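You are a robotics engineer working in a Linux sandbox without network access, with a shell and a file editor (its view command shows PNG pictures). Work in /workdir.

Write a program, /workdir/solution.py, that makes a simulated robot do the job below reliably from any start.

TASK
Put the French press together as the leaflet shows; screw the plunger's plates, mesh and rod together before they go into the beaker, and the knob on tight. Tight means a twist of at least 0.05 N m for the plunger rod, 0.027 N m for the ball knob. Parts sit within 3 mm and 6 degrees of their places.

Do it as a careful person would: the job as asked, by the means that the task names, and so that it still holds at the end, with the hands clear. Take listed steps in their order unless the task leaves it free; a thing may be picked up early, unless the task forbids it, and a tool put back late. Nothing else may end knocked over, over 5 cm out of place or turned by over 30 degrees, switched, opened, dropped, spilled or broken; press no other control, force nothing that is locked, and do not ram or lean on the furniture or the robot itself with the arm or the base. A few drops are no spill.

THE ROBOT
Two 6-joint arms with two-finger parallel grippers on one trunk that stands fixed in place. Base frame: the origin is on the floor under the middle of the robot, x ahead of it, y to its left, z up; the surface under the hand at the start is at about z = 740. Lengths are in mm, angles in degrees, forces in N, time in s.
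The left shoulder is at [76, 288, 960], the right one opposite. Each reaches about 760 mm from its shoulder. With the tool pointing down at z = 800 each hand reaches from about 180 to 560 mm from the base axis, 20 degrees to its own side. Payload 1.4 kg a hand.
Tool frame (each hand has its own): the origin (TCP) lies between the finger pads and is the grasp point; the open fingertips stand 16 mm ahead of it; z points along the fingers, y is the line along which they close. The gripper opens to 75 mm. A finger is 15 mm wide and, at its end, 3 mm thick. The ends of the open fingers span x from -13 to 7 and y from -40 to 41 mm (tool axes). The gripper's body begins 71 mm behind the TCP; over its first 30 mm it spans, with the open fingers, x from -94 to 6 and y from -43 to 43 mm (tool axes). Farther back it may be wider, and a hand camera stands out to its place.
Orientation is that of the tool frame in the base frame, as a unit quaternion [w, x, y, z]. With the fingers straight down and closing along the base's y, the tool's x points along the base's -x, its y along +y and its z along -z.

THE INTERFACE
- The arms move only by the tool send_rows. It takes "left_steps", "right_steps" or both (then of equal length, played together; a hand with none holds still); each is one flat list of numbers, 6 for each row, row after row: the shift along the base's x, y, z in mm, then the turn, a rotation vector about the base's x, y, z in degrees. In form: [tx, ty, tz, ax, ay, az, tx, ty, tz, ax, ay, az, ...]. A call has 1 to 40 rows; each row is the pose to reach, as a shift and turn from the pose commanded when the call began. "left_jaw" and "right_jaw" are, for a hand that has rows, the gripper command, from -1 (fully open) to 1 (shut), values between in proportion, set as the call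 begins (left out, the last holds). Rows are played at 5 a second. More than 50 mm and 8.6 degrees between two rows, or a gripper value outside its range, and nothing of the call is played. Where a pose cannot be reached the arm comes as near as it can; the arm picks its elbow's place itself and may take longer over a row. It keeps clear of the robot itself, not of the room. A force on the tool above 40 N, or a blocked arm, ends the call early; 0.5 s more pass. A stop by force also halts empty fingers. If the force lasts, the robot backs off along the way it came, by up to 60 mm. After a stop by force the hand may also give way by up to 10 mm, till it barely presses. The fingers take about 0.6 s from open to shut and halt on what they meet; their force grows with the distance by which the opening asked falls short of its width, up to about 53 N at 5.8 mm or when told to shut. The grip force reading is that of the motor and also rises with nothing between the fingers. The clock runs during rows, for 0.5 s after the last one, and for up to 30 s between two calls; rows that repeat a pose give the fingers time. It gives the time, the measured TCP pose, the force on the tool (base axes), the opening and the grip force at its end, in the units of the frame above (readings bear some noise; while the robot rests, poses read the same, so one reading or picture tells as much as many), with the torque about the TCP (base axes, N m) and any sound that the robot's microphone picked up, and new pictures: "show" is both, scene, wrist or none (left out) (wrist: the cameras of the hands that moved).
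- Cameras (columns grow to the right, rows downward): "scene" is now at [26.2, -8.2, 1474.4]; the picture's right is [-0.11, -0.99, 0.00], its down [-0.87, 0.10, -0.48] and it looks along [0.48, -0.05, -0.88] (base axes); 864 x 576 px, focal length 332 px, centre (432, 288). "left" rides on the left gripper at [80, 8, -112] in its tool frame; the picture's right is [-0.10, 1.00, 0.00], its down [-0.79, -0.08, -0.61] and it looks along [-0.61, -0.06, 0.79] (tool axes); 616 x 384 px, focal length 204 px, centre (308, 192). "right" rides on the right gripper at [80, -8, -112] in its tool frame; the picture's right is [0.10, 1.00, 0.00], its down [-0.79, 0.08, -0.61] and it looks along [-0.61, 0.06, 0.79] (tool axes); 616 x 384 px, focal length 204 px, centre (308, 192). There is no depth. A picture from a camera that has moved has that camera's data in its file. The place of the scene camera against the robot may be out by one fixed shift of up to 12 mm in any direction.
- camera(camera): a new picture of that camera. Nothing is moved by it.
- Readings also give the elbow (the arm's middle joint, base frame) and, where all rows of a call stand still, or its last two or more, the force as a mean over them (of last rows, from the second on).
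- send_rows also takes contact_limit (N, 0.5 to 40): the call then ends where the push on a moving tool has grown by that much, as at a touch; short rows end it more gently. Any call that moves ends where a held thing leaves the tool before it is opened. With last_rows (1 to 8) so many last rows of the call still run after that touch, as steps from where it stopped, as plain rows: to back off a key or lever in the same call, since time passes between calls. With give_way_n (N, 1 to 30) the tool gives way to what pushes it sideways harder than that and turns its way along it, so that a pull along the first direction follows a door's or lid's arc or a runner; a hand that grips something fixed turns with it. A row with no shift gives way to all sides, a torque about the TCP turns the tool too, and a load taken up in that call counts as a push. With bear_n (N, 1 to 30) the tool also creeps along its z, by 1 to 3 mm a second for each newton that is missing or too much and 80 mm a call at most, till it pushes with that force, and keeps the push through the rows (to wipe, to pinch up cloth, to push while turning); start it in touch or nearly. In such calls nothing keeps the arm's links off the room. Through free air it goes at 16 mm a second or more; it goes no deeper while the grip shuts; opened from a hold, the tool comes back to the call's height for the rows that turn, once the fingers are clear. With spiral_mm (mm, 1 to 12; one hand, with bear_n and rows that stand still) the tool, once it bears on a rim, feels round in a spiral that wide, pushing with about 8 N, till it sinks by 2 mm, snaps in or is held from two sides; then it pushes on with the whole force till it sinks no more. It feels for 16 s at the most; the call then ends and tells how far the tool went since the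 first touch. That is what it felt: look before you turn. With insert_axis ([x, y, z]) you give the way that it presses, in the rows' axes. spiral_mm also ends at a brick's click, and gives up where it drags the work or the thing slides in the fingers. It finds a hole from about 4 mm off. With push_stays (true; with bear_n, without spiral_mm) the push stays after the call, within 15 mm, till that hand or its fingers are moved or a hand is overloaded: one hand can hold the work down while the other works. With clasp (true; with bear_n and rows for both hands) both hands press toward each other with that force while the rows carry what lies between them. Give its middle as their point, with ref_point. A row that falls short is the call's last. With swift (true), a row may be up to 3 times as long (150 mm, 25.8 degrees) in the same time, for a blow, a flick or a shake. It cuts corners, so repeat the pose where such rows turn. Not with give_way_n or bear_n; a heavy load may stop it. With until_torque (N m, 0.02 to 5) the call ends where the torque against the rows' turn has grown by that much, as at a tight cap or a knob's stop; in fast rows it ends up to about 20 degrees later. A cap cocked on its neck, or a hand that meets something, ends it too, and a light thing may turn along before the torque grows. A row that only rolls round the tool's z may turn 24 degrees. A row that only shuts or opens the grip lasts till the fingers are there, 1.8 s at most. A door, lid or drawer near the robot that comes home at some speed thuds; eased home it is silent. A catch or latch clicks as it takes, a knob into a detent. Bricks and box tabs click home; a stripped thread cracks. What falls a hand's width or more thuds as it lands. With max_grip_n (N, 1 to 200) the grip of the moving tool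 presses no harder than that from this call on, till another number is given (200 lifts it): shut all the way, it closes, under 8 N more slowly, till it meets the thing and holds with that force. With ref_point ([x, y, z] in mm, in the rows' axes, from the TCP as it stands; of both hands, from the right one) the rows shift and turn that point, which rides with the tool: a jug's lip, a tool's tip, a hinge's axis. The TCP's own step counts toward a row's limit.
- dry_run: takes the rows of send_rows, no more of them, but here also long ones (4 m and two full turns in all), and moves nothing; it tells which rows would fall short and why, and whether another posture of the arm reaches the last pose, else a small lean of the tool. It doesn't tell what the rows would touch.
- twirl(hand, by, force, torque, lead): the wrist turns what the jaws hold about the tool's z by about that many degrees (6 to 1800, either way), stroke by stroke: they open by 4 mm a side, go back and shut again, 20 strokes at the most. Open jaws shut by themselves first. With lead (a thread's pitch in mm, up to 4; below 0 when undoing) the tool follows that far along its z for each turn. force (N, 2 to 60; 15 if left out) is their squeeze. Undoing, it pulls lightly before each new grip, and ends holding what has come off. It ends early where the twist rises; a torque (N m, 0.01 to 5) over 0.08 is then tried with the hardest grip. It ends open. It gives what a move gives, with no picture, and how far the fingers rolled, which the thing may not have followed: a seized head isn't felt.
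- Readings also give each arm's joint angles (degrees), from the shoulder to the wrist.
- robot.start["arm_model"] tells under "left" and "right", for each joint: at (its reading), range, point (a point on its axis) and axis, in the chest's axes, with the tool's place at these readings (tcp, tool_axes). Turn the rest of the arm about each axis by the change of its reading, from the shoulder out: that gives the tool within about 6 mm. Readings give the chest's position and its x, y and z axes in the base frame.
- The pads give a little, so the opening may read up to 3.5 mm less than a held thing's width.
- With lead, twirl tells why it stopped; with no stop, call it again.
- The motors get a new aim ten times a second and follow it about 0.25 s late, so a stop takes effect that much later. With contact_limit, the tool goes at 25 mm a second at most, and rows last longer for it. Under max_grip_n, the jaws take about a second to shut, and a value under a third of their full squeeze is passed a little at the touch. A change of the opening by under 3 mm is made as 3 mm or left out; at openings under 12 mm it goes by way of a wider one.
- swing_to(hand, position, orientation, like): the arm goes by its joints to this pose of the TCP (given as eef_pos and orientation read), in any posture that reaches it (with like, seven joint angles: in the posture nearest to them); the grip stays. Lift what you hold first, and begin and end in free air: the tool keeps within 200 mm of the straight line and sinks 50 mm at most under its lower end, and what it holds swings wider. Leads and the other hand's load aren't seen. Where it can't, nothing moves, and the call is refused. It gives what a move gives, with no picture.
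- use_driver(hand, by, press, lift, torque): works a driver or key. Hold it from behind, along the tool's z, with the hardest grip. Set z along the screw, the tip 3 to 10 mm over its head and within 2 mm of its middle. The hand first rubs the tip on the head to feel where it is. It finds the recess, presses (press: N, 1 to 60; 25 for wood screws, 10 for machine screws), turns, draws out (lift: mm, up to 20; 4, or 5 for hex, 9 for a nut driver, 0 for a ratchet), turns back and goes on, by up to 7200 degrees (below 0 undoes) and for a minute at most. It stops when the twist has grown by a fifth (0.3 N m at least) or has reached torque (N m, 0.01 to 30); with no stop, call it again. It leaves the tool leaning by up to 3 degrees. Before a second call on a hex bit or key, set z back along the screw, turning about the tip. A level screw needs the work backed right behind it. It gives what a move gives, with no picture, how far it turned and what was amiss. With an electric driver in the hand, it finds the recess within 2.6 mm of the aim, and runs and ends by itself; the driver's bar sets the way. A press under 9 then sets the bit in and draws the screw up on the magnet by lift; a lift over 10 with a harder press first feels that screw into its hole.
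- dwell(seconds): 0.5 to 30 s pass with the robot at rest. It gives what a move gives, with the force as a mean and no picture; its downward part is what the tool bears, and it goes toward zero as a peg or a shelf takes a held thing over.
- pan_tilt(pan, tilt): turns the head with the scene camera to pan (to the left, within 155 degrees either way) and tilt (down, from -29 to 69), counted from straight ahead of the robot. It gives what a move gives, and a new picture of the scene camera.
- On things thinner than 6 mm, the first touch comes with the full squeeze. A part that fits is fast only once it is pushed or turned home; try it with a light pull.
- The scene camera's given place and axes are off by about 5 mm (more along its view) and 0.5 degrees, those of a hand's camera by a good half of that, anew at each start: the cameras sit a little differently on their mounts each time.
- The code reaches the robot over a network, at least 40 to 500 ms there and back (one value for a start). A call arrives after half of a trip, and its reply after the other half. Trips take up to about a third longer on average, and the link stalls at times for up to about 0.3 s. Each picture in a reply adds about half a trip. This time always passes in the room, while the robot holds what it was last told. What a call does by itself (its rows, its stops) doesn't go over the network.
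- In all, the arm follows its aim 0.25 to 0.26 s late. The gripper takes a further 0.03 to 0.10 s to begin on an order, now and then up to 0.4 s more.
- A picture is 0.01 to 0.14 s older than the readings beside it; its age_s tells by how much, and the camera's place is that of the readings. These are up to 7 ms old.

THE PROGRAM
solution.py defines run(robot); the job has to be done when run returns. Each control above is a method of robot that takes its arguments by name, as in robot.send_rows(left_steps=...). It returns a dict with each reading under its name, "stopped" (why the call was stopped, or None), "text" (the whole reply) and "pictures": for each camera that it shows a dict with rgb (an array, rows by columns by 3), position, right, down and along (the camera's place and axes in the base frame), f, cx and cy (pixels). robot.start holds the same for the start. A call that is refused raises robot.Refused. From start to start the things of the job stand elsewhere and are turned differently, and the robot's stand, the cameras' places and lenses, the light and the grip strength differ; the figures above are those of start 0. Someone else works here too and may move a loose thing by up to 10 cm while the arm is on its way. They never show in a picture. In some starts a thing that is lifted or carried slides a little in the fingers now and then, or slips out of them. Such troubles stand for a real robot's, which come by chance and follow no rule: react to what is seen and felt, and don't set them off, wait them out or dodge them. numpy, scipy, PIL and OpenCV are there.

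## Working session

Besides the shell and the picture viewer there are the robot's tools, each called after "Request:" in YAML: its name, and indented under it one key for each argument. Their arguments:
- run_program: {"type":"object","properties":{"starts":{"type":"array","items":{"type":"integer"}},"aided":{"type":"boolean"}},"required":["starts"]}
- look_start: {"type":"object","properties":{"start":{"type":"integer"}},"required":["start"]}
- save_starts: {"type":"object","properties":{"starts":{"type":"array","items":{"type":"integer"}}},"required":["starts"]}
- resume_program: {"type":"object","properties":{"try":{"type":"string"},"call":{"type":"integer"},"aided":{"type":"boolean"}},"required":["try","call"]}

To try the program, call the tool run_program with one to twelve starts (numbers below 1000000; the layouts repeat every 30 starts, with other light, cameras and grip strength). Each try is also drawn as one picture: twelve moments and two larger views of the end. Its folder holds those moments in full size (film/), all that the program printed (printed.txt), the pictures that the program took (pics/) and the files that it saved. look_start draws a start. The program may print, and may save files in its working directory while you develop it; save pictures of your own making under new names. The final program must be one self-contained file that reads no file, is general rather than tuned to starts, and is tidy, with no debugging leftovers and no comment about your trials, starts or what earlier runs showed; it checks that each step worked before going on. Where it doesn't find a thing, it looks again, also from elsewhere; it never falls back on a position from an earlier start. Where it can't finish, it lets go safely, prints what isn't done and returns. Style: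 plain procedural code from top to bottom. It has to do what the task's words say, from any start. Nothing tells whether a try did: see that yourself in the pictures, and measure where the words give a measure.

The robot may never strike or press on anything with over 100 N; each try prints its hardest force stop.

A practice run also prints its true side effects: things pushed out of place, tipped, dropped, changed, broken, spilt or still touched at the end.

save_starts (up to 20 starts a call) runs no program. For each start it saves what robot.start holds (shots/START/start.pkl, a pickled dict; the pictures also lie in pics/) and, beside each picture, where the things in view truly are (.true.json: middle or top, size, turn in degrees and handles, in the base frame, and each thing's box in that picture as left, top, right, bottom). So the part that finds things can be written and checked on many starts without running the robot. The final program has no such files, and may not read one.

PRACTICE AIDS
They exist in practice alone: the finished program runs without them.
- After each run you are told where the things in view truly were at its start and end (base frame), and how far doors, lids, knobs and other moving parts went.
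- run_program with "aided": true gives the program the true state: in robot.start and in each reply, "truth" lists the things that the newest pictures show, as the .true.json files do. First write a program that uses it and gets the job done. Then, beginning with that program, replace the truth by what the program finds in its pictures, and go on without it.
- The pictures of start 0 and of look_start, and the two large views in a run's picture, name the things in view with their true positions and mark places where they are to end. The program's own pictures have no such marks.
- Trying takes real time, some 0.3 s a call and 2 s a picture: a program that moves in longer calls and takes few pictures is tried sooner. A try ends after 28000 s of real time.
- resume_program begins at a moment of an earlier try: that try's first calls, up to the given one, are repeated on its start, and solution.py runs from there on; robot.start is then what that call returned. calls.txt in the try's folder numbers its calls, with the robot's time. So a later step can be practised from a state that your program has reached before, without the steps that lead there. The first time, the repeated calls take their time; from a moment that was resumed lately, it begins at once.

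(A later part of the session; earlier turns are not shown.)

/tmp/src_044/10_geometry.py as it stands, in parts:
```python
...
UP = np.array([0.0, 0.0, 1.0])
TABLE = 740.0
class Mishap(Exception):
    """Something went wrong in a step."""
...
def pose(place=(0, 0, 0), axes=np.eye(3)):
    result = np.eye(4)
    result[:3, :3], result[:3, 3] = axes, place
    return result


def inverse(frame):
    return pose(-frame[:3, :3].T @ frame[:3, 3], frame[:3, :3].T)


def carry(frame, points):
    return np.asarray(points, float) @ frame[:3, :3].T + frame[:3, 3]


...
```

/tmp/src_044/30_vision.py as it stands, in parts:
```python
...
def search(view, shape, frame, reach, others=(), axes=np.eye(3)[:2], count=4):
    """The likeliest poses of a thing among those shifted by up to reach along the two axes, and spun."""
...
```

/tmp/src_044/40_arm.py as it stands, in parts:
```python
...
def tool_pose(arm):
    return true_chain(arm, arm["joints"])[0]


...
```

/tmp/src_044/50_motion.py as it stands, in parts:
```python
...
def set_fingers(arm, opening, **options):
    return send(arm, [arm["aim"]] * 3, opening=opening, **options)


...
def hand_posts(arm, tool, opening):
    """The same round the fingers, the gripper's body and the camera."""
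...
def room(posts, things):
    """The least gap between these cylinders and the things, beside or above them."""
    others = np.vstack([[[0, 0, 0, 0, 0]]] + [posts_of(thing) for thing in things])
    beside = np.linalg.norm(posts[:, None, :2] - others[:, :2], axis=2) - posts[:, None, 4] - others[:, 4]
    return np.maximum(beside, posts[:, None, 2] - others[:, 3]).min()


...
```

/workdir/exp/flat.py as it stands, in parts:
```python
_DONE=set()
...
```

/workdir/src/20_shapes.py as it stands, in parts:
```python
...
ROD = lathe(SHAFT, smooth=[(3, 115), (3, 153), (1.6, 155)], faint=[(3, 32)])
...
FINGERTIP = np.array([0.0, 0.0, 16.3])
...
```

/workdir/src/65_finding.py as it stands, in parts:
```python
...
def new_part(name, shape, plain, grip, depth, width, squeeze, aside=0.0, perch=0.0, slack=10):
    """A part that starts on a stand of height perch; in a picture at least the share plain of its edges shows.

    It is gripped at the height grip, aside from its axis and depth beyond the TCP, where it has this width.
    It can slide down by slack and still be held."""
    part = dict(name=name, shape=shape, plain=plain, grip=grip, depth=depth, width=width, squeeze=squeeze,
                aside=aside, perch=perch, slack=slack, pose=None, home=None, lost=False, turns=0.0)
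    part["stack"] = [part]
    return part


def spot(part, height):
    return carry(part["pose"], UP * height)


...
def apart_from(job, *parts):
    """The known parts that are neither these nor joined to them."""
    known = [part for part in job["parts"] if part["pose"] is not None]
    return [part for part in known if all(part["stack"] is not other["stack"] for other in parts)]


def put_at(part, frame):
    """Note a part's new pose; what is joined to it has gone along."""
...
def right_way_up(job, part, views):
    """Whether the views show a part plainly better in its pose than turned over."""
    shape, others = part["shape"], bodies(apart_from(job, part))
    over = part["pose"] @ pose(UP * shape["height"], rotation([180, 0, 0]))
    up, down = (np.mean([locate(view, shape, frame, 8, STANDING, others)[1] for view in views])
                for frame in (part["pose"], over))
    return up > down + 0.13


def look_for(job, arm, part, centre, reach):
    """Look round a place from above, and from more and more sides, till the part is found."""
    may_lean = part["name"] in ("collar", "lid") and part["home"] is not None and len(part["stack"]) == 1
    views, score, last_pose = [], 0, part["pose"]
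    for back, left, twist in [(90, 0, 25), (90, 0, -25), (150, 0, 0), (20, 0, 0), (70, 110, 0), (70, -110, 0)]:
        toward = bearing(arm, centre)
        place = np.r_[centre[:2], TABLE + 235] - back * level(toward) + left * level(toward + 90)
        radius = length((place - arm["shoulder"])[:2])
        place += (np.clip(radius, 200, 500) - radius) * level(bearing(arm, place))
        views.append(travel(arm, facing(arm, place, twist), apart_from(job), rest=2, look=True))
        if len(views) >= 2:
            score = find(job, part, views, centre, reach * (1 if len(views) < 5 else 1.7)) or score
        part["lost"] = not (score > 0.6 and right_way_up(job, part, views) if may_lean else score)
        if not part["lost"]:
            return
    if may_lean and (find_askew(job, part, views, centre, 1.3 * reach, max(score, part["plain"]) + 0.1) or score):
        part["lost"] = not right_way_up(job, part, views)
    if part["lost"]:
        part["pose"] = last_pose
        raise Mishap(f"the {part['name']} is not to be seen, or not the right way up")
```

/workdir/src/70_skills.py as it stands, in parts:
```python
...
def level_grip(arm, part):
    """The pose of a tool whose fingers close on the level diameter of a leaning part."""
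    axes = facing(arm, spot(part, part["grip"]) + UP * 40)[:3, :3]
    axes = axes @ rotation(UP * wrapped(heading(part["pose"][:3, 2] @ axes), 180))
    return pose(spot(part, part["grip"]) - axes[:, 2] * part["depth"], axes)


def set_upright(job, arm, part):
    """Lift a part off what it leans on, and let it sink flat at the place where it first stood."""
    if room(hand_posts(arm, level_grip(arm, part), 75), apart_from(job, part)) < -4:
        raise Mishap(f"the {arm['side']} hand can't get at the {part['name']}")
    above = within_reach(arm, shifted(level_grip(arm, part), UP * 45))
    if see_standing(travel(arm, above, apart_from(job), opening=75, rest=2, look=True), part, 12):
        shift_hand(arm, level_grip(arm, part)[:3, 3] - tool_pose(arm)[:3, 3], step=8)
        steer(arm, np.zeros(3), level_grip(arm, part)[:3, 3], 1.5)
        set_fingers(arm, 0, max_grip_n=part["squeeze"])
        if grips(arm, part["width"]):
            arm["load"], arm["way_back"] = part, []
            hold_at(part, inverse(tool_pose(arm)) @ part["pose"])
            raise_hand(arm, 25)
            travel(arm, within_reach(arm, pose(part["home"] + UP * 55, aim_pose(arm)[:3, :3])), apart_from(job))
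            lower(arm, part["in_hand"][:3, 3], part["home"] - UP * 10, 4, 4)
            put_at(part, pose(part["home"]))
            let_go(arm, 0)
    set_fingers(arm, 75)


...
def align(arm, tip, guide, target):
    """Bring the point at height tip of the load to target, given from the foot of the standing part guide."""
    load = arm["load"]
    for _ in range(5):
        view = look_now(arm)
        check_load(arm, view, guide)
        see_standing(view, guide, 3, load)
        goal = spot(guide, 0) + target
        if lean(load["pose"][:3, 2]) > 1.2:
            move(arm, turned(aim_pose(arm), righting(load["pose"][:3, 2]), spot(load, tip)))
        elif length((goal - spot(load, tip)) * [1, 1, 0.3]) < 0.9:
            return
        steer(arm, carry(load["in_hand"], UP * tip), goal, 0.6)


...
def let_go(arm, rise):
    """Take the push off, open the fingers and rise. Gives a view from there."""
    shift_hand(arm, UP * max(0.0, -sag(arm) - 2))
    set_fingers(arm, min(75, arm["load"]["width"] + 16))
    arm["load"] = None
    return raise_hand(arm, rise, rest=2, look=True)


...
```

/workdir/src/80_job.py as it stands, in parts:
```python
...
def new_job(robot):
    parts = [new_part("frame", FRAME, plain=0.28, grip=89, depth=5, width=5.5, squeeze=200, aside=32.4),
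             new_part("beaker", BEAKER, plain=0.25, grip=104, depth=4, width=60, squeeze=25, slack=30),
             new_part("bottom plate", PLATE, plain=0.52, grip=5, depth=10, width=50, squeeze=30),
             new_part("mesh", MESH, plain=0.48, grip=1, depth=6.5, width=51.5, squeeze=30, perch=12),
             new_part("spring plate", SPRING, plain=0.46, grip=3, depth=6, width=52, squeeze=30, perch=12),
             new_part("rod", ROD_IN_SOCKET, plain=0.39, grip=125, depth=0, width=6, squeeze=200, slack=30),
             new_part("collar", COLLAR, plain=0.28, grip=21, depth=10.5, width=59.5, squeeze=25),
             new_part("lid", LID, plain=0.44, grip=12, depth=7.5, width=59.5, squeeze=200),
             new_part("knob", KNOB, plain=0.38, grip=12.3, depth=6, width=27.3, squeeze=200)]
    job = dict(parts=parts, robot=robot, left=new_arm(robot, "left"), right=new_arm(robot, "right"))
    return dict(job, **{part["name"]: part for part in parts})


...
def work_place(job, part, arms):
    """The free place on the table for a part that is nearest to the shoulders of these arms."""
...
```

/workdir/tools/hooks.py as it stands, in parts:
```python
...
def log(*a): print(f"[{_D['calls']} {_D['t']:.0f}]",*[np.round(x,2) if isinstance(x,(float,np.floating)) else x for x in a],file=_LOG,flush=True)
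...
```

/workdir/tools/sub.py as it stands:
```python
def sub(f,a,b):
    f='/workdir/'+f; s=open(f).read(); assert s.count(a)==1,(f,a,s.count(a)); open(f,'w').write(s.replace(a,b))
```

```bash
cd /workdir && cat src/20_shapes.py src/30_vision.py
```

```text
# ---------------------------------------------------------------- the shapes of the things

def lathe(*sections, smooth=(), faint=(), holes=(0, 0, 0, 0), clear=False):
    """A round thing from its half sections: (radius, height) corners, anticlockwise.

    Smooth corners show only in its outline, faint ones not at all; a clear thing hides nothing.
    holes: their number, their ring's radius, their own radius and their height."""
    solid = np.zeros((700, 200), np.uint8)
    sections = [np.array(section, float) for section in sections]
    for section in sections:
        cv2.fillPoly(solid, [np.round(section * 4).astype(np.int32)], 1)
    solid = cv2.erode(solid, np.ones((3, 3), np.uint8)) * (not clear)
    corners = np.vstack(sections)
    return dict(sections=sections, solid=solid, smooth=smooth, faint=faint, holes=holes,
                radius=corners[:, 0].max(), height=corners[:, 1].max())


def arc(radius, middle, first, last):
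    return [(round(radius * np.cos(a), 3), middle + radius * np.sin(a)) for a in np.radians(np.linspace(first, last, 9))]


DOME = [(25, 20.6), (20, 23), (15, 25), (10, 26.3)]
BALL = arc(13.65, 12.3, -58, 90)
FRAME = lathe([(0, 0), (37, 0), (34, 10), (34, 28), (33, 28), (30.8, 26.3), (30.8, 10), (0, 10)],
              [(30.8, 79.5), (34, 79.5), (34, 98), (33, 98), (30.8, 96.3)], smooth=[(33, 28), (33, 98)])
FRAME_WITH_BEAKER = dict(FRAME, sections=[*FRAME["sections"], np.array([(27, 98), (30, 98), (30, 135), (27, 135)], float)],
                         faint=[(27, 98), (30, 98), (27, 135)])
BEAKER = lathe([(0, 0), (30, 0), (30, 125), (0, 125)], [(0, 3), (27, 3)], clear=True)
PLATE = lathe([(0, 0), (25, 0), (25, 10), (3, 10), (3, 28), (1.8, 30), (0, 30)],
              smooth=[(3, 10), (3, 28), (1.8, 30)], faint=[(25, 0)], holes=(6, 15.5, 4.05, 10))
MESH = lathe([(3.8, 2), (6, 0), (23, 0), (25.6, 1.2), (23, 2.2)], faint=[(6, 0), (23, 0), (23, 2.2)])
SPRING = lathe([(3.5, 6), (6, 0), (26, 0), (21.5, 6)], faint=[(6, 0), (26, 0), (21.5, 6)], holes=(10, 14.4, 2.4, 6))
SHAFT = [(0, 0), (7, 0), (7, 27.5), (3, 32), (3, 115), (3, 146), (3, 153), (1.6, 155), (0, 155)]
ROD = lathe(SHAFT, smooth=[(3, 115), (3, 153), (1.6, 155)], faint=[(3, 32)])
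ROD_IN_SOCKET = lathe(SHAFT, [(8.2, 0), (12.6, 0), (12.6, 11), (8.2, 11)],
                      smooth=ROD["smooth"], faint=[(3, 32), (7, 0), (8.2, 0), (12.6, 0)])
PLUNGER = dict(ROD, holes=(10, 14.4, 2.4, 0))  # the rod with the spring plate's holes at its foot
COLLAR = lathe([(21, 0), (26, 0), (26, 16.5), (29.75, 16.5), (29.75, 25), (22.5, 25), (21, 23.6)], smooth=[(22.5, 25)])
LID = lathe([(3.4, 27), (3.4, 0), (20, 0), (20, 7), (29.7, 7), (29.7, 16), *DOME], smooth=DOME)
KNOB = lathe([(0, 1), *BALL], smooth=BALL)
TRAY = dict(height=14.0)
PEG = dict(radius=11.0, height=20.0)  # the stand of a disc in its tray
HANDLE = np.array([[38, 0, 90], [60, 0, 90], [73, 0, 79], [73, 0, 33], [60, 0, 22], [38, 0, 22]], float)  # its middle line

# The left hand's open fingers in its tool frame; the right hand is its mirror image.
FINGER_EDGES = np.array([[[-9.3, -37.5, 9.4], [-37.4, -37.5, -30.3]], [[-6.3, 37.5, 16.4], [-36.2, 37.5, -30.7]],
                         [[5.0, -42.2, 10.2], [5.0, -44.8, -3.8]], [[5.0, -45.9, -10.3], [5.0, -55.8, -33.9]],
                         [[5.0, 41.1, 13.1], [5.0, 44.3, -4.1]], [[5.0, 45.8, -11.4], [5.0, 58.6, -42.0]]])
FINGER_CORNERS = np.array([[5, 0, 18], [5, 4, 18], [-6, 0, 17], [-50, 0, -50], [5, 23, -45], [5, 26, -66], [5, 0, -66]], float)
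FINGERTIP = np.array([0.0, 0.0, 16.3])
PALM_CORNERS = np.array([[5, 62, -58], [5, -64, -58], [-8, 62, -110], [-8, -62, -110]], float)


def tray_edges(eye):
    """Points and directions on the outline of a tray, whose rim is rounded, as seen from eye."""
    along, rounding = np.arange(-86.0, 87, 4)[:, None], 4.7
    points, directions = [], []
    for side in (0, 90, 180, 270):
        outward, beyond = level(side), eye @ level(side) - 100
        middle = (100 - rounding) * outward + UP * (rounding if beyond > 0 else TRAY["height"] - rounding)
        points.append(middle + rounding * unit(eye[2] * outward - beyond * UP) + along * level(side + 90))
        directions.append(np.tile(level(side + 90), (len(along), 1)))
    return np.vstack(points), np.vstack(directions)


def circle(radius, spacing):
    """Points on a level circle, and its directions there."""
    angles = np.linspace(0, 2 * np.pi, max(8, int(2 * np.pi * radius / spacing)), endpoint=False)
    spokes = np.c_[np.cos(angles), np.sin(angles), 0 * angles]
    return radius * spokes, np.cross(UP, spokes)


def round_edges(shape, eye, spacing):
    """Points and directions on the creases and the outline of a round thing, as seen from eye."""
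    edges = []
    eye_radius, eye_angle = length(eye[:2]), np.arctan2(eye[1], eye[0])
    for section in shape["sections"]:
        sides = np.roll(section, -1, 0) - section
        for k, (radius, height) in enumerate(section):
            if (radius, height) in shape["faint"]:
                continue
            grazing = [(sides[j, 1] * radius + sides[j, 0] * (eye[2] - height), sides[j, 1]) for j in (k - 1, k)]
            if radius > 0:
                points, directions = circle(radius, spacing)
                before, after = (b * points @ eye / radius > a for a, b in grazing)
                shown = (before != after) | ((radius, height) not in shape["smooth"])
                edges.append((points[shown] + UP * height, directions[shown]))
            (a, b), following = grazing[1], tuple(section[(k + 1) % len(section)])
            if abs(a) < abs(b) * eye_radius and radius + following[0] > 0 and following not in shape["faint"]:
                count = max(1, round(length(sides[k]) / spacing))
                line = section[k] + (np.arange(count)[:, None] + 0.5) / count * sides[k]
                for angle in eye_angle + np.arccos(a / b / eye_radius) * np.array([1, -1]):
                    spread = np.array([[np.cos(angle), np.sin(angle), 0], UP])
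                    edges.append((line @ spread, np.tile(unit(sides[k]) @ spread, (count, 1))))
    count, ring, radius, height = shape["holes"]
    for k in range(count):
        points, directions = circle(radius, spacing)
        edges.append((points + ring * level(360 * k / count) + UP * height, directions))
    return [np.vstack(column) for column in zip(*edges)]


def hides(shape, frame, points, eye):
    """Which points this round thing hides from eye."""
    back = inverse(frame)
    points, eye = carry(back, points), carry(back, eye)
    rays = points[:, None] + unit(eye - points)[:, None] * np.arange(1.0, 200, 1.5)[:, None]
    radius, height = np.hypot(rays[..., 0], rays[..., 1]) * 4, rays[..., 2] * 4
    rows, columns = shape["solid"].shape
    cells = shape["solid"][np.clip(height + 0.5, 0, rows - 1).astype(int), np.clip(radius + 0.5, 0, columns - 1).astype(int)]
    return (cells * (height > 0)).any(1)


def edges_of(shape, frame, view, others=()):
    """The edges of a thing that nothing else of the job hides, in its own axes."""
    eye = view["camera"][:3, 3]
    own_eye = carry(inverse(frame), eye)
    if shape is TRAY:
        return tray_edges(own_eye)
    if "points" in shape:
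        return shape["points"], shape["directions"]
    points, directions = round_edges(shape, own_eye, 2.5 * length(own_eye - UP * shape["height"] / 2) / view["f"])
    seen = np.ones(len(points), bool)
    for other, other_frame in [(shape, frame), *others]:
        seen &= ~hides(other, other_frame, carry(frame, points), eye)
    return points[seen], directions[seen]


# ---------------------------------------------------------------- fitting shapes to pictures

TINT = 1.5  # how much more a change of colour counts for an edge than one of brightness


def camera_of(picture):
    return pose(picture["position"], np.array([picture["right"], picture["down"], picture["along"]], float).T)


def view_of(picture, camera):
    """A picture with its camera's pose and a map of the directions of its edges."""
    image = cv2.GaussianBlur(np.asarray(picture["rgb"], np.float32), (0, 0), 0.7)
    tinted = image + TINT * (image - image.mean(2, keepdims=True))
    smooth = cv2.GaussianBlur(tinted, (0, 0), 0.7)
    slope = (cv2.Sobel(smooth, -1, 1, 0) + 1j * cv2.Sobel(smooth, -1, 0, 1)) / 8
    power = (np.abs(slope) ** 2).sum(2)
    grain = float(np.percentile(power, 35)) + 0.1
    field = (slope ** 2).sum(2) / (power + 8 * grain + 1.5)
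    return dict(image=image, tinted=tinted, field=field, grain=grain ** 0.5, camera=camera, f=picture["f"],
                centre=np.array([picture["cx"], picture["cy"]]) - 0.5, open=np.ones(image.shape[:2], bool))


def project(view, points):
    local = carry(inverse(view["camera"]), points)
    return local[..., :2] / np.maximum(local[..., 2:], 1.0) * view["f"] + view["centre"]


def pixel_values(layer, pixels):
    """The layer at these pixels, and zero outside it."""
    x, y = np.moveaxis(np.round(pixels).astype(int), -1, 0)
    inside = (x > 2) & (y > 2) & (x < layer.shape[1] - 3) & (y < layer.shape[0] - 3)
    return layer[y * inside, x * inside] * inside


def colours_at(image, pixels):
    flat = np.asarray(pixels, np.float32).reshape(len(pixels), -1, 2)
    return cv2.remap(image, flat, None, cv2.INTER_CUBIC, borderMode=cv2.BORDER_REPLICATE).reshape(*pixels.shape[:-1], 3)


def in_sight(view, points, pixels):
    """Which points are in the picture and not behind the hand's own fingers."""
    seen = pixel_values(view["open"], pixels)
    if "fingers" in view:
        across = carry(inverse(view["tool"]), points)[..., 1]
        eye = carry(inverse(view["tool"]), view["camera"][:3, 3])[1]
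        for side, mask in view["fingers"].items():
            behind = np.maximum(side * across, side * eye) > view["opening"] / 2 - 1
            seen &= ~(behind & pixel_values(mask, pixels))
    return seen


def edge_lines(view, frame, points, directions):
    """The pixels of a thing's edge points, the normals of the edges there, and which are in sight."""
    placed = carry(frame, points)
    pixels = project(view, placed)
    along = unit(project(view, carry(frame, points + 0.1 * directions)) - pixels)
    return placed, pixels, along[:, ::-1] * [-1, 1], in_sight(view, placed, pixels)


def nearest_edges(view, pixels, normals, window):
    """How far along its normal the picture's edge lies from each pixel, and how plain it is."""
    steps = np.arange(-window - 1, window + 1.01, 0.5)
    along = normals[:, ::-1] * [-1, 1]
    grid = (pixels[:, None, None] + normals[:, None, None] * steps[:, None, None]
            + along[:, None, None] * np.array([-1.0, 0, 1])[:, None])
    profile = colours_at(view["tinted"], grid).mean(2)
    slope = np.linalg.norm(profile[:, 2:] - profile[:, :-2], axis=2)
    middle, steps = slope[:, 1:-1], steps[2:-2]
    peaks = (middle >= slope[:, :-2]) & (middle > slope[:, 2:])
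    merit = peaks * np.sqrt(np.maximum(middle - view["grain"], 0)) * np.exp(-0.5 * (steps / (0.7 * window)) ** 2)
    rows, best = np.arange(len(pixels)), merit.argmax(1)
    before, top, after = slope[rows, best], slope[rows, best + 1], slope[rows, best + 2]
    offsets = steps[best] + np.clip(0.25 * (after - before) / (2 * top - before - after + 1e-6), -0.5, 0.5)
    return offsets, (merit[rows, best] > 0) * top ** 2 / (top ** 2 + (4 * view["grain"] + 1) ** 2)


def fit(view, shape, frame, play, others=(), windows=(3, 2, 1.5, 1.5), expected=None, pivot=(0, 0, 0)):
    """Move a thing's pose till its edges lie on the picture's.

    play tells how far it may differ from the expected pose: three shifts, and three turns about its point pivot.
    Gives the pose, the share of edge points that match, and their number."""
    expected = frame if expected is None else expected
    stiffness = 1 / np.maximum(np.asarray(play, float), 1e-3) ** 2
    for window in windows:
        points, directions = edges_of(shape, frame, view, others)
        if len(points) < 10:
            return frame, 0.0, 0
        _, pixels, normals, seen = edge_lines(view, frame, points, directions)
        if seen.sum() < 10:
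            return frame, 0.0, 0
        points, pixels, normals = points[seen], pixels[seen], normals[seen]
        offsets, plain = nearest_edges(view, pixels, normals, window)
        targets = pixels + normals * offsets[:, None]
        for spread in (window / 2, window / 3, window / 4):
            placed, about = carry(frame, points), carry(frame, pivot)
            pixels = project(view, placed)
            misses = np.sum((targets - pixels) * normals, 1)
            pull = np.stack([np.sum((project(view, placed + 0.01 * e) - pixels) * normals, 1) for e in np.eye(3)], 1) * 100
            slopes = np.c_[pull, np.radians(np.cross(placed - about, pull))]
            weights = plain / (1 + (misses / spread) ** 2) ** 2
            astray = np.r_[about - carry(expected, pivot), turn_of(frame @ inverse(expected))]
            step = np.linalg.solve(slopes.T * weights @ slopes + np.diag(stiffness),
                                   slopes.T @ (weights * misses) - stiffness * astray)
            frame = shifted(turned(frame, step[3:], about), step[:3])
    return frame, float(np.mean(plain * (np.abs(misses) < 0.7))), len(points)


def search(view, shape, frame, reach, others=(), axes=np.eye(3)[:2], count=4):
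    """The likeliest poses of a thing among those shifted by up to reach along the two axes, and spun."""
    pixel = length(carry(frame, UP * shape["height"] / 2) - view["camera"][:3, 3]) / view["f"]
    tiles = int(np.ceil(reach / 25))
    half = reach / tiles
    line = np.linspace(-half, half, 2 * int(half / pixel / 1.2 + 1) + 1)
    grid = np.stack(np.meshgrid(line, line), -1).reshape(-1, 2) @ axes
    holes = shape.get("holes", [0])[0]
    spins = np.arange(0, 360 / holes, 6) if holes else [0]
    found = []
    for i, j, spin in np.ndindex(tiles, tiles, len(spins)):
        tile = shifted(frame, (half * (2 * np.array([i, j]) + 1) - reach) @ axes) @ pose(axes=rotation(UP * spins[spin]))
        points, directions = edges_of(shape, tile, view, others)
        stride = len(points) // (120 if tiles > 1 else 600) + 1
        placed, _, normals, _ = edge_lines(view, tile, points[::stride], directions[::stride])
        placed = placed + grid[:, None]
        pixels = project(view, placed)
        seen = in_sight(view, placed, pixels)
        match = (pixel_values(view["field"], pixels) * (normals[:, 0] - 1j * normals[:, 1]) ** 2).real
        scores = (match * seen).sum(1) / (0.5 * seen.sum(1) + 0.5 * seen.shape[1] + 1)
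        for _ in range(count):
            best = scores.argmax()
            found.append((scores[best], shifted(tile, grid[best])))
            scores[np.linalg.norm(grid - grid[best], axis=1) < 2.5 * pixel] = -1
    return [candidate for _, candidate in sorted(found, key=lambda item: -item[0])[:count]]


def locate(view, shape, frame, reach, play, others=(), axes=np.eye(3)[:2]):
    """Search for a thing near a pose and fit it. Gives what fit gives."""
    fits = [fit(view, shape, candidate, play, others) for candidate in search(view, shape, frame, reach, others, axes)]
    most = max(result[2] for result in fits) + 1
    return max(fits, key=lambda result: result[1] * (1 + result[2] / most))
```

```bash
cd /workdir && cat > /tmp/dist.py <<'E'
import glob,re,collections,numpy as np
R=collections.defaultdict(list)
for f in sorted(glob.glob('runs/0[345]*/log.txt')):
    run=int(f[5:8])
    if run<34: continue
    for name,step in (('mesh','STACK_MESH'),('spring plate','STACK_SPRING')):
        k=0;held=0;done=False
        for l in open(f):
            m=re.search(r'find %s (True|False) ([\d.]+) (\[.*?\]).*\| .* t(\d+)'%name,l)
            if m: R[name,'find',len(eval(m[3])),int(m[4])>8].append((float(m[2]),f[5:-8]))
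            if step in l: done=True
            m=re.search(r'(stand|held) %s .* m ([\d.]+) (\d+).*\| .* t(\d+)'%name,l)
            if not m: continue
            tilt=int(m[4])>8
            if done:
                if name=='spring plate' and k<103: k=max(k,99)+1; R[name,'after',k,tilt].append((float(m[2]),f[5:-8]))
                continue
            if m[1]=='stand' and not held: k+=1; R[name,'stand',min(k,4),tilt].append((float(m[2]),f[5:-8]))
            if m[1]=='held': held+=1; R[name,'held',min(held,3),tilt].append((float(m[2]),f[5:-8]))
for k in sorted(R):
    v=sorted(R[k]); a=np.array([x[0] for x in v]); print(k,len(a),np.percentile(a,[0,2,10,50,90,100]).round(2),v[0][1])
E
python3 /tmp/dist.py; cat exp/drops.py exp/drops2.py; cat src/50_motion.py | sed -n 1,202p
```

```text
('mesh', 'find', 2, False) 13 [0.83 0.84 0.88 0.92 0.96 0.97] 050_start226
('mesh', 'find', 4, False) 33 [0.58 0.64 0.74 0.9  0.94 0.96] 042_start174
('mesh', 'held', 1, False) 85 [0.39 0.44 0.52 0.71 0.83 0.88] 037_start134
('mesh', 'held', 2, False) 85 [0.2  0.37 0.55 0.71 0.85 0.9 ] 037_start140
('mesh', 'held', 3, False) 396 [0.13 0.29 0.42 0.66 0.81 0.93] 050_start251
('mesh', 'stand', 1, False) 85 [0.6  0.62 0.72 0.91 0.97 0.99] 037_start134
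('mesh', 'stand', 2, False) 85 [0.57 0.59 0.63 0.83 0.92 0.95] 037_start133
('mesh', 'stand', 3, False) 85 [0.42 0.5  0.6  0.76 0.87 0.91] 037_start139
('spring plate', 'after', 100, False) 77 [0.92 0.95 0.97 0.99 1.   1.  ] 037_start134
('spring plate', 'after', 101, False) 77 [0.55 0.89 0.95 0.97 0.99 1.  ] 037_start139
('spring plate', 'after', 102, False) 77 [0.56 0.89 0.93 0.98 0.99 1.  ] 037_start139
('spring plate', 'after', 103, False) 77 [0.56 0.84 0.94 0.97 0.99 1.  ] 037_start139
('spring plate', 'find', 2, False) 11 [0.77 0.78 0.81 0.93 0.99 1.  ] 050_start221
('spring plate', 'find', 2, True) 15 [0.   0.   0.   0.   0.67 0.75] 051_start203
('spring plate', 'find', 3, True) 11 [0.   0.   0.   0.   0.   0.52] 051_start203
('spring plate', 'find', 4, False) 33 [0.77 0.79 0.87 0.94 0.99 0.99] 042_start174
('spring plate', 'find', 4, True) 10 [0. 0. 0. 0. 0. 0.] 051_start203
('spring plate', 'find', 5, True) 10 [0.   0.   0.   0.   0.5  0.51] 051_start203
('spring plate', 'find', 6, True) 8 [0. 0. 0. 0. 0. 0.] 051_start203
('spring plate', 'held', 1, False) 78 [0.24 0.51 0.81 0.92 0.98 1.  ] 043_start188
('spring plate', 'held', 1, True) 3 [0.42 0.42 0.42 0.43 0.45 0.45] 051_start214
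('spring plate', 'held', 2, False) 78 [0.25 0.69 0.77 0.9  0.97 0.99] 034_start111
('spring plate', 'held', 2, True) 3 [0.37 0.37 0.37 0.39 0.4  0.4 ] 051_start214
('spring plate', 'held', 3, False) 461 [0.15 0.35 0.39 0.78 0.94 0.99] 034_start111
('spring plate', 'held', 3, True) 197 [0.2  0.23 0.26 0.36 0.45 0.52] 051_start205
('spring plate', 'stand', 1, False) 78 [0.86 0.88 0.93 0.97 0.99 0.99] 037_start134
('spring plate', 'stand', 1, True) 4 [0.45 0.45 0.46 0.5  0.7  0.78] 051_start203
('spring plate', 'stand', 2, False) 78 [0.78 0.82 0.9  0.96 0.99 0.99] 037_start139
('spring plate', 'stand', 2, True) 4 [0.38 0.38 0.4  0.45 0.62 0.69] 051_start208
('spring plate', 'stand', 3, False) 78 [0.65 0.83 0.85 0.94 0.99 1.  ] 037_start139
('spring plate', 'stand', 3, True) 4 [0.35 0.35 0.36 0.4  0.46 0.48] 051_start205
('spring plate', 'stand', 4, True) 13 [0.29 0.29 0.31 0.44 0.62 0.69] 051_start208
_CUT=[None]
_plain_send=send
def send(arm,path,*a,**k):
    if _CUT[0] is not None and arm['load']:
        if len(path)>=_CUT[0]:
            _plain_send(arm,path[:max(1,_CUT[0])]); _CUT[0]=None
            log('DROP at',carry(tool_pose(arm),arm['load']['in_hand'][:3,3]))
            _plain_send(arm,[arm['aim']]*4,opening=min(75,arm['opening']+10))
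            raise Mishap('forced drop')
        _CUT[0]-=len(path)
    return _plain_send(arm,path,*a,**k)
def run(robot):
    job=new_job(robot); survey(job); fetch_frame(job)
    rng=np.random.default_rng(int(abs(robot.start['left_eef_pos'][0])*100))
    F=job['frame']; P=job['bottom plate']
    for name,side,guide,mouth,seat in [('beaker','right',F,98,10),('collar','right',F,186,118),('lid','right',F,186,136),('knob','right',F,186,176),('spring plate','left',P,30,12),('mesh','left',P,30,10),('rod','left',P,30,18)]:
        arm=job[side]; part=job[name]
        try:
            clear_away(job['left' if side=='right' else 'right'])
            _CUT[0]=int(rng.integers(5,{'left':18,'right':30}[side]))
            take(job,arm,part,spot(guide,mouth+15)); bring(job,arm,0,guide,mouth,seat)
            _CUT[0]=1; send(arm,[arm['aim']])
        except Mishap as e:
            _CUT[0]=None; arm['load']=None
            robot.dwell(seconds=2)
            for k in (0,1): 
                here=tool_pose(arm)[:3,3]; travel(arm,facing(arm,[*(here[:2]-[60*k,0]),985]),apart_from(job),opening=75,look=True)
            robot.camera(camera='scene')
            log('OUT',name,str(e)[:20],'|',truth(name))
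            part['pose']=None
    for a in ('left','right'): clear_away(job[a])
    robot.camera(camera='scene')
    for n in ['beaker','collar','lid','knob','spring plate','mesh','rod']: log('END',n,truth(n))
_CUT=[None]
_plain_send=send
def send(arm,path,*a,**k):
    if _CUT[0] is not None and arm['load'] and _CUT[1]:
        if len(path)>=_CUT[0]:
            n=max(1,_CUT[0]); _CUT[0]=None
            _plain_send(arm,path[:n])
            log('DROP at',carry(tool_pose(arm),arm['load']['in_hand'][:3,3]))
            _plain_send(arm,path[n:n+3]+path[n-1:n+3][-1:],opening=75)
            raise Mishap('forced drop')
        _CUT[0]-=len(path)
    return _plain_send(arm,path,*a,**k)
_CUT.append(False)
def run(robot):
    job=new_job(robot); survey(job); fetch_frame(job); seat_beaker(job)
    rng=np.random.default_rng(int(abs(robot.start['left_eef_pos'][0])*100))
    F=job['frame']; arm=job['right']
    for name,mouth,seat in [('lid',186,136),('lid',186,136),('collar',186,118),('lid',186,136)]:
        part=job[name]; job['errand']=None
        try:
            _CUT[:]=[int(rng.integers(3,8)),False]
            take(job,arm,part,spot(F,mouth+15)); _CUT[1]=True
            bring(job,arm,0,F,mouth,seat)
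        except Mishap as e: log('EXC',e)
        _CUT[:]=[None,False]
        ok=False
        for k in range(2):
            succeeds(job,recover)
            log('OUT',name,'|',truth(name),'| knob',truth('knob'))
            if succeeds(job,lambda job:take(job,arm,part,spot(F,mouth+15))):
                ok=succeeds(job,lambda job:put_down(job,arm,part['home'])); break
        log('RESULT',name,ok,'|',truth(name),'| knob',truth('knob'))
        if not ok: break


# ---------------------------------------------------------------- moving

def send(arm, path, opening=None, look=False, **options):
    """Send the arm through these joint readings. Gives a view at the end, if asked for."""
    side = arm["side"]
    if opening is not None:
        options[side + "_jaw"] = float(np.clip(1 - opening / 37.5, -1, 1))
    for first in range(0, len(path), 40):
        part, start = path[first:first + 40], chain(arm, arm["aim"])[0]
        goals = [chain(arm, joints)[0] for joints in part]
        rows = [np.r_[goal[:3, 3] - start[:3, 3], turn_of(goal @ inverse(start))] for goal in goals]
        reply = arm["robot"].send_rows(**{side + "_steps": np.round(rows, 3).ravel().tolist()}, **options,
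                                       show="wrist" if look and first + 40 >= len(path) else "none")
        take_reading(arm, reply)
        arm["aim"] = arm["joints"] if reply["stopped"] or "out of reach" in reply["text"] else part[-1]
        arm["tight"] = "the torque grew" in (reply["stopped"] or "")
        if reply["stopped"] and not arm["tight"]:
            raise Mishap(f"the {side} arm was stopped: {reply['stopped']}")
    if look:
        picture = reply.get("pictures", {}).get(side)
        return hand_view(arm, picture) if picture else look_now(arm)


def look_now(arm):
    view = hand_view(arm, arm["robot"].camera(camera=arm["side"])["pictures"][arm["side"]])
    arm["joints"] = view["joints"]
    return view


def aim_pose(arm):
    return true_chain(arm, arm["aim"])[0]


def between(start, goal, step):
    """Poses on the straight way from start to goal, at most step and 7 degrees apart."""
    shift, turn = goal[:3, 3] - start[:3, 3], turn_of(goal @ inverse(start))
    count = int(np.ceil(max(length(shift) / step, length(turn) / 7, 1)))
    return [shifted(turned(start, turn * share, start[:3, 3]), shift * share) for share in np.arange(1, count + 1) / count]


def move(arm, *goals, step=36.0, rest=1, **options):
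    """Take the tool along straight lines through these poses, and rest for some rows."""
    path = [arm["aim"]]
    for start, goal in zip([aim_pose(arm), *goals], goals):
        for waypoint in between(start, goal, step):
            joints, miss = solve(arm, waypoint, path[-1])
            if miss > 25:
                raise Mishap(f"the {arm['side']} hand doesn't reach {np.round(waypoint[:3, 3])}")
            pieces = len(between(chain(arm, path[-1])[0], chain(arm, joints)[0], 42))
            path += list(np.linspace(path[-1], joints, pieces + 1)[1:])
    return send(arm, path[1:] + path[-1:] * rest, **options)


def shift_hand(arm, shift, **options):
    return move(arm, shifted(aim_pose(arm), shift), **options)


def raise_hand(arm, height, **options):
    return move(arm, within_reach(arm, shifted(aim_pose(arm), UP * height), 0), step=10, **options)


def sag(arm):
    """How far the tool is below its aim; less than nothing where it presses on something."""
    return (aim_pose(arm) - tool_pose(arm))[2, 3]


def set_fingers(arm, opening, **options):
    return send(arm, [arm["aim"]] * 3, opening=opening, **options)


def grips(arm, width):
    return -4.5 < arm["opening"] - width < 1.2


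def pressing(arm, joints, force):
    """The aim at which the soft joints stay at these angles and press the tool straight down with this force."""
    tool, points, axes = true_chain(arm, joints)
    return joints + SOFTNESS * np.sum(np.cross(tool[:3, 3] - points, -0.001 * force * UP) * axes, 1)


def steer(arm, point, target, near):
    """Nudge the tool till this point of it is at target by the readings."""
    for _ in range(4):
        miss = target - carry(tool_pose(arm), point)
        if length(miss * [1, 1, 0.5]) < near:
            return
        miss[2] = max(miss[2], -7 - sag(arm))
        shift_hand(arm, miss * (0.9 if length(miss) > 4 else 0.7), step=10)


def lower(arm, point, target, step, push):
    """Take this point of the tool straight down to target. Tells how far above it something stopped it.

    It stops where the aim has gone push mm farther than the tool; the soft arm then presses with some 0.7 N a mm."""
    pressed = -7.0  # the joints' play, till the tool has begun to sink
    while True:
        miss = target - carry(tool_pose(arm), point)
        if miss[2] > -0.7 or pressed > push:
            return -miss[2]
        drop = min(step, 0.3 - miss[2]) if pressed < 2 else min(step, 3.0)
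        shift_hand(arm, [*np.clip(0.7 * miss[:2], -1.5, 1.5), -drop], step=4)
        sunk = (target - carry(tool_pose(arm), point) - miss)[2]
        pressed = drop - sunk + (0 if sunk > 0.7 * drop else pressed)


# ---------------------------------------------------------------- reaching and keeping clear

def bearing(arm, place):
    """The heading from the shoulder to a place."""
    return heading(np.asarray(place) - arm["shoulder"])


def reaches(arm, goal, spare=8.0):
    """Whether the tool can take this pose, and one a little higher and farther out."""
    toward = bearing(arm, goal[:3, 3])
    joints = np.array([-arm["sign"] * toward, 25, 80, 60, 90, 0])
    joints, miss = solve(arm, shifted(goal, spare * (level(toward) + UP)), joints)
    return miss < 0.1 and np.all(np.abs(joints[:, None] - arm["limits"]) > 2)


def within_reach(arm, goal, spare=8.0):
    """This pose of the tool, pitched away from the shoulder as far as it takes to reach it."""
    for pitch in range(0, 57, 3):
        pitched = turned(goal, -pitch * level(bearing(arm, goal[:3, 3]) + 90), goal[:3, 3])
        if reaches(arm, pitched, spare):
            return pitched
    raise Mishap(f"the {arm['side']} hand doesn't reach {np.round(goal[:3, 3])}")


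def facing(arm, place, twist=0.0):
    """The tool's pose at a place, facing away from the shoulder but for a twist."""
    return within_reach(arm, pose(place, tool_axes(bearing(arm, place) + twist)))


def posts_of(part, frame=None):
    """Upright cylinders round a part, or along a tray's rim: rows of x, y, foot, top and radius."""
    frame, shape = part["pose"] if frame is None else frame, part["shape"]
    if shape is TRAY:
        rings = [(95 * level(side) + along * level(side + 90), 5) for side in (0, 90, 180, 270) for along in range(-95, 95, 5)]
    else:
        rings = [((0, 0, 0), shape["radius"])] + [((60, 0, 0), 20)] * (part["name"] == "frame")
    return np.array([[*carry(frame, foot), frame[2, 3] + shape["height"], radius] for foot, radius in rings])


def hand_posts(arm, tool, opening):
    """The same round the fingers, the gripper's body and the camera."""
    half, side = opening / 2, 8 * arm["sign"]
    balls = np.array([[0, half + 2, 10, 8], [-8, half + 6, -12, 14], [-12, half + 11, -42, 19], [-45, half + 11, -45, 15],
                      [-5, 52, -66, 14], [-45, 52, -66, 14], [-80, 52, -66, 16], [-80, 18, -66, 16], [-5, 18, -66, 14]])
    balls = np.vstack([balls, balls * [1, -1, 1, 1], [[45, side / 2, -107, 14], [88, side, -118, 24]]])
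    centres, radii = carry(tool, balls[:, :3]), balls[:, 3]
    return np.c_[centres[:, :2], centres[:, 2] - radii, centres[:, 2] + radii, radii]


def room(posts, things):
    """The least gap between these cylinders and the things, beside or above them."""
    others = np.vstack([[[0, 0, 0, 0, 0]]] + [posts_of(thing) for thing in things])
    beside = np.linalg.norm(posts[:, None, :2] - others[:, :2], axis=2) - posts[:, None, 4] - others[:, 4]
    return np.maximum(beside, posts[:, None, 2] - others[:, 3]).min()


def clear_height(arm, tool, opening, things, lowest):
    """The height, from lowest on, at which this pose of the tool leaves the hand and its load room among the things."""
    posts, load = [hand_posts(arm, tool, opening)], arm["load"]
    if load:
        motion = shifted(tool @ load["in_hand"] @ inverse(load["pose"]), -UP * load["slack"])
        posts += [posts_of(part, motion @ part["pose"]) for part in load["stack"]]
    for height in np.arange(lowest, 1150, 10):
        if room(np.vstack(posts) + np.array([0, 0, 1, 1, 0]) * (height - tool[2, 3]), things) > 14:
            break
    return height


def travel(arm, goal, things, **options):
    """Go to goal so that the hand passes over the things. A load is kept as low as they allow."""
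    start, load = aim_pose(arm), arm["load"]
    things = [thing for thing in things if not load or thing["stack"] is not load["stack"]]
    opening = max(arm["opening"], options.get("opening", 0))
    lowest = (min if load else max)(start[2, 3], goal[2, 3])
    ends = [shifted(end, UP * (lowest - end[2, 3])) for end in (start, goal)]
    way = [ends[0], *between(*ends, 24)]
    heights = maximum_filter1d([clear_height(arm, tool, opening, things, lowest) for tool in way], 3)
    heights = np.minimum(np.maximum.accumulate(heights), np.maximum.accumulate(heights[::-1])[::-1])
    heights = np.r_[start[2, 3], heights, goal[2, 3]]
    corners = [within_reach(arm, shifted(tool, UP * (heights[k + 1] - lowest)))
               for k, tool in enumerate(way) if np.ptp(heights[k:k + 3]) > 1]
    return move(arm, *corners, goal, step=28.0 if load else 36.0, **options)


def park(arm):
    """Bring the empty hand up and out to its own side."""
    now = aim_pose(arm)
    rise = [facing(arm, [now[0, 3], now[1, 3], 975])] if now[2, 3] < 975 else []
    move(arm, *rise, facing(arm, [270, 470 * arm["sign"], 985]), opening=75)


def clear_away(arm):
    """Park a hand that isn't out at its own side."""
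    if tool_pose(arm)[1, 3] * arm["sign"] < 440 or tool_pose(arm)[2, 3] < 950:
        park(arm)
```

```bash
cd /workdir && cat > /tmp/dist2.py <<'E'
import glob,re,collections,numpy as np
R=collections.defaultdict(list)
for f in sorted(glob.glob('runs/0[345]*/log.txt')):
    run=int(f[5:8])
    if run<34 or run==51: continue
    st=None
    for l in open(f):
        m=re.search(r'\] ([A-Z_]{6,}) ',l)
        if m: st=m[1]
        m=re.search(r'stand spring plate .* m ([\d.]+) (\d+).*\| .* t(\d+)',l)
        if m: R[st].append((float(m[1]),int(m[2]),f[5:-8],l.split(']')[0]))
for k in R:
    v=sorted(R[k]); a=np.array([x[0] for x in v]); print(k,len(a),np.percentile(a,[0,.5,2,10,50,90,100]).round(2),[x for x in v if x[0]<0.72][:14])
E
python3 /tmp/dist2.py; grep -n '"plain"' src/*.py
```

```text
STACK_MESH 304 [0.52 0.72 0.82 0.89 0.96 0.99 1.  ] [(0.52, 86, '037_start134', '[167 290'), (0.65, 92, '037_start139', '[179 326')]
STACK_SPRING_PLATE 780 [0.46 0.5  0.61 0.93 0.97 0.99 1.  ] [(0.46, 69, '037_start139', '[307 473'), (0.47, 72, '037_start139', '[325 492'), (0.49, 66, '037_start139', '[313 478'), (0.5, 69, '037_start139', '[311 477'), (0.5, 70, '037_start139', '[348 516'), (0.51, 72, '037_start139', '[302 467'), (0.52, 73, '037_start139', '[328 495'), (0.52, 73, '037_start139', '[343 511'), (0.53, 66, '037_start139', '[352 520'), (0.54, 70, '037_start139', '[297 462'), (0.55, 68, '037_start139', '[282 445'), (0.55, 69, '037_start139', '[277 440'), (0.55, 71, '037_start139', '[266 430'), (0.56, 66, '037_start139', '[272 435')]
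SET_ROD 1339 [0.68 0.77 0.84 0.92 0.98 1.   1.  ] [(0.68, 70, '038_start139', '[307 709'), (0.68, 72, '038_start149', '[339 668')]
RECOVER 155 [0.39 0.39 0.45 0.48 0.78 0.98 1.  ] [(0.39, 69, '037_start139', '[511 694'), (0.39, 88, '050_start226', '[209 367'), (0.44, 70, '037_start139', '[404 580'), (0.45, 65, '037_start139', '[506 689'), (0.45, 66, '037_start139', '[460 640'), (0.45, 69, '037_start139', '[782 994'), (0.45, 70, '037_start139', '[414 590'), (0.45, 71, '037_start139', '[542 732'), (0.45, 73, '037_start139', '[443 622'), (0.46, 73, '037_start139', '[496 679'), (0.46, 74, '037_start139', '[729 937'), (0.47, 70, '037_start139', '[748 958'), (0.47, 71, '037_start139', '[384 557'), (0.48, 55, '034_start111', '[252 572')]
src/65_finding.py:60:    if reach < 12 and match < part["plain"] + 0.25:
src/65_finding.py:62:        if better > max(match, part["plain"]) + 0.12:
src/65_finding.py:64:    there = match > part["plain"] * (1 if reach > 5 else 0.8)
src/65_finding.py:80:    if match > part["plain"]:
src/65_finding.py:83:    return match > part["plain"]
src/65_finding.py:114:    if match < part["plain"] + 0.2 and shape is not ROD:
src/65_finding.py:124:            if better > max(match + gain, part["plain"] + least):
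src/65_finding.py:171:    tried, best, best_score = [], None, part["plain"] + 0.015 * (7 - len(views))
src/65_finding.py:243:    if may_lean and (find_askew(job, part, views, centre, 1.3 * reach, max(score, part["plain"]) + 0.1) or score):
src/70_skills.py:239:    return locate(view, part["shape"], part["pose"], 5, STANDING, covering(part, guide))[1] > max(bare, part["plain"] + margin)
```

```bash
cd /workdir && cp -r src /tmp/src_051 && cat > /tmp/e.py <<'E'
exec(open('tools/sub.py').read())
F='src/65_finding.py'
sub(F,'''    """A part that starts on a stand of height perch; in a picture at least the share plain of its edges shows.
''','''    """A part that starts on a stand of height perch. A picture shows at least the share plain of its edges; less, in the hand.
''')
sub(F,'''    part = dict(name=name, shape=shape, plain=plain, grip=grip, depth=depth, width=width, squeeze=squeeze,
                aside=aside, perch=perch, slack=slack, pose=None, home=None, lost=False, turns=0.0)''',
'''    part = dict(name=name, shape=shape, plain=plain, plain_held=min(plain, 0.47), grip=grip, depth=depth, width=width,
                squeeze=squeeze, aside=aside, perch=perch, slack=slack, pose=None, home=None, lost=False, turns=0.0)''')
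sub(F,'''    if match > part["plain"]:
        put_at(part, frame)
        part["in_hand"] = inverse(view["tool"]) @ frame
    return match > part["plain"]''','''    if match > part["plain_held"]:
        put_at(part, frame)
        part["in_hand"] = inverse(view["tool"]) @ frame
    return match > part["plain_held"]''')
sub(F,'if match < part["plain"] + 0.2 and shape is not ROD:','if match < part["plain_held"] + 0.2 and shape is not ROD:')
sub(F,'if better > max(match + gain, part["plain"] + least):','if better > max(match + gain, part["plain_held"] + least):')
sub(F,'''    """Whether the views show a part plainly better in its pose than turned over."""
    shape,''','''    """Whether the views show a part plainly better in its pose than turned over; the discs look alike either way."""
    if part["perch"]:
        return True
    shape,''')
sub(F,'''    may_lean = part["name"] in ("collar", "lid") and part["home"] is not None and len(part["stack"]) == 1
    views, score, last_pose = [], 0, part["pose"]''','''    upright = {"collar": 0.6, "lid": 0.6, "mesh": 0.78, "spring plate": 0.78}.get(part["name"])  # a worse match may be a lean
    may_lean = upright and part["home"] is not None and len(part["stack"]) == 1
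    views, score, last_pose = [], 0, part["pose"]''')
sub(F,'not (score > 0.6 and right_way_up','not (score > upright and right_way_up')
sub(F,'max(score, part["plain"]) + 0.1) or score)','max(score, part["plain_held"]) + 0.1) or score)')
S='src/70_skills.py'
sub(S,'''    return pose(spot(part, part["grip"]) - axes[:, 2] * part["depth"], axes)
''','''    depth = max(6 if part["perch"] else part["depth"], TABLE + 4 + FINGERTIP[2] - spot(part, part["grip"])[2])
    return pose(spot(part, part["grip"]) - axes[:, 2] * depth, axes)
''')
sub(S,'''    """Lift a part off what it leans on, and let it sink flat at the place where it first stood."""
    if room(hand_posts(arm, level_grip(arm, part), 75), apart_from(job, part)) < -4:''','''    """Lift a part off what it leans on, and let it sink flat where it first stood; a disc, on the table."""
    opening, place = min(75, part["width"] + 16), work_place(job, part, [arm]) if part["perch"] else part["home"]
    if room(hand_posts(arm, level_grip(arm, part), opening), apart_from(job, part)) < -4:''')
sub(S,'above, apart_from(job), opening=75, rest=2, look=True), part, 12):','above, apart_from(job), opening=opening, rest=2, look=True), part, 12):')
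sub(S,'pose(part["home"] + UP * 55, aim_pose','pose(place + UP * 55, aim_pose')
sub(S,'''part["home"] - UP * 10, 4, 4)
            put_at(part, pose(part["home"]))
            let_go(arm, 0)
    set_fingers(arm, 75)''','''place - UP * 10, 4, 4)
            put_at(part, pose(place))
            let_go(arm, 0)
    set_fingers(arm, opening)''')
sub(S,'''    for _ in range(4):
        if arm["load"] is part:''','''    for _ in range(5):
        if arm["load"] is part:''')
sub('src/80_job.py','SPRING, plain=0.46','SPRING, plain=0.66')
E
python3 /tmp/e.py && cat > exp/drops4.py <<'E'
_CUT=[None]; _DONE=set()
_plain_send=send
def send(arm,path,*a,**k):
    if _CUT[0] is not None and arm['load']:
        if len(path)>=_CUT[0]:
            n=max(1,_CUT[0]); _CUT[0]=None
            _plain_send(arm,path[:n])
            log('DROP at',carry(tool_pose(arm),arm['load']['in_hand'][:3,3]))
            _plain_send(arm,path[n:n+2]+path[n-1:n+2][-1:],opening=60)
            raise Mishap('forced drop')
        _CUT[0]-=len(path)
    return _plain_send(arm,path,*a,**k)
_plain_bring=bring
def bring(job,arm,*a,**k):
    n=arm['load']['name']; rng=np.random.default_rng(int(abs(job['robot'].start['left_eef_pos'][0])*100)+len(n))
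    if n not in _DONE: _CUT[0]=int(rng.integers(1,5))
    _DONE.add(n)
    r=_plain_bring(job,arm,*a,**k); _CUT[0]=None
    return r
STEPS=[STEPS[0],STEPS[3],STEPS[4]]
E
python3 tools/build.py exp/drops4.py tools/hooks.py && python3 tools/names.py | grep -v unused; awk 'length>128' src/*.py
```

```text
undefined STATE in restore
undefined STATE_CALL in restore
```

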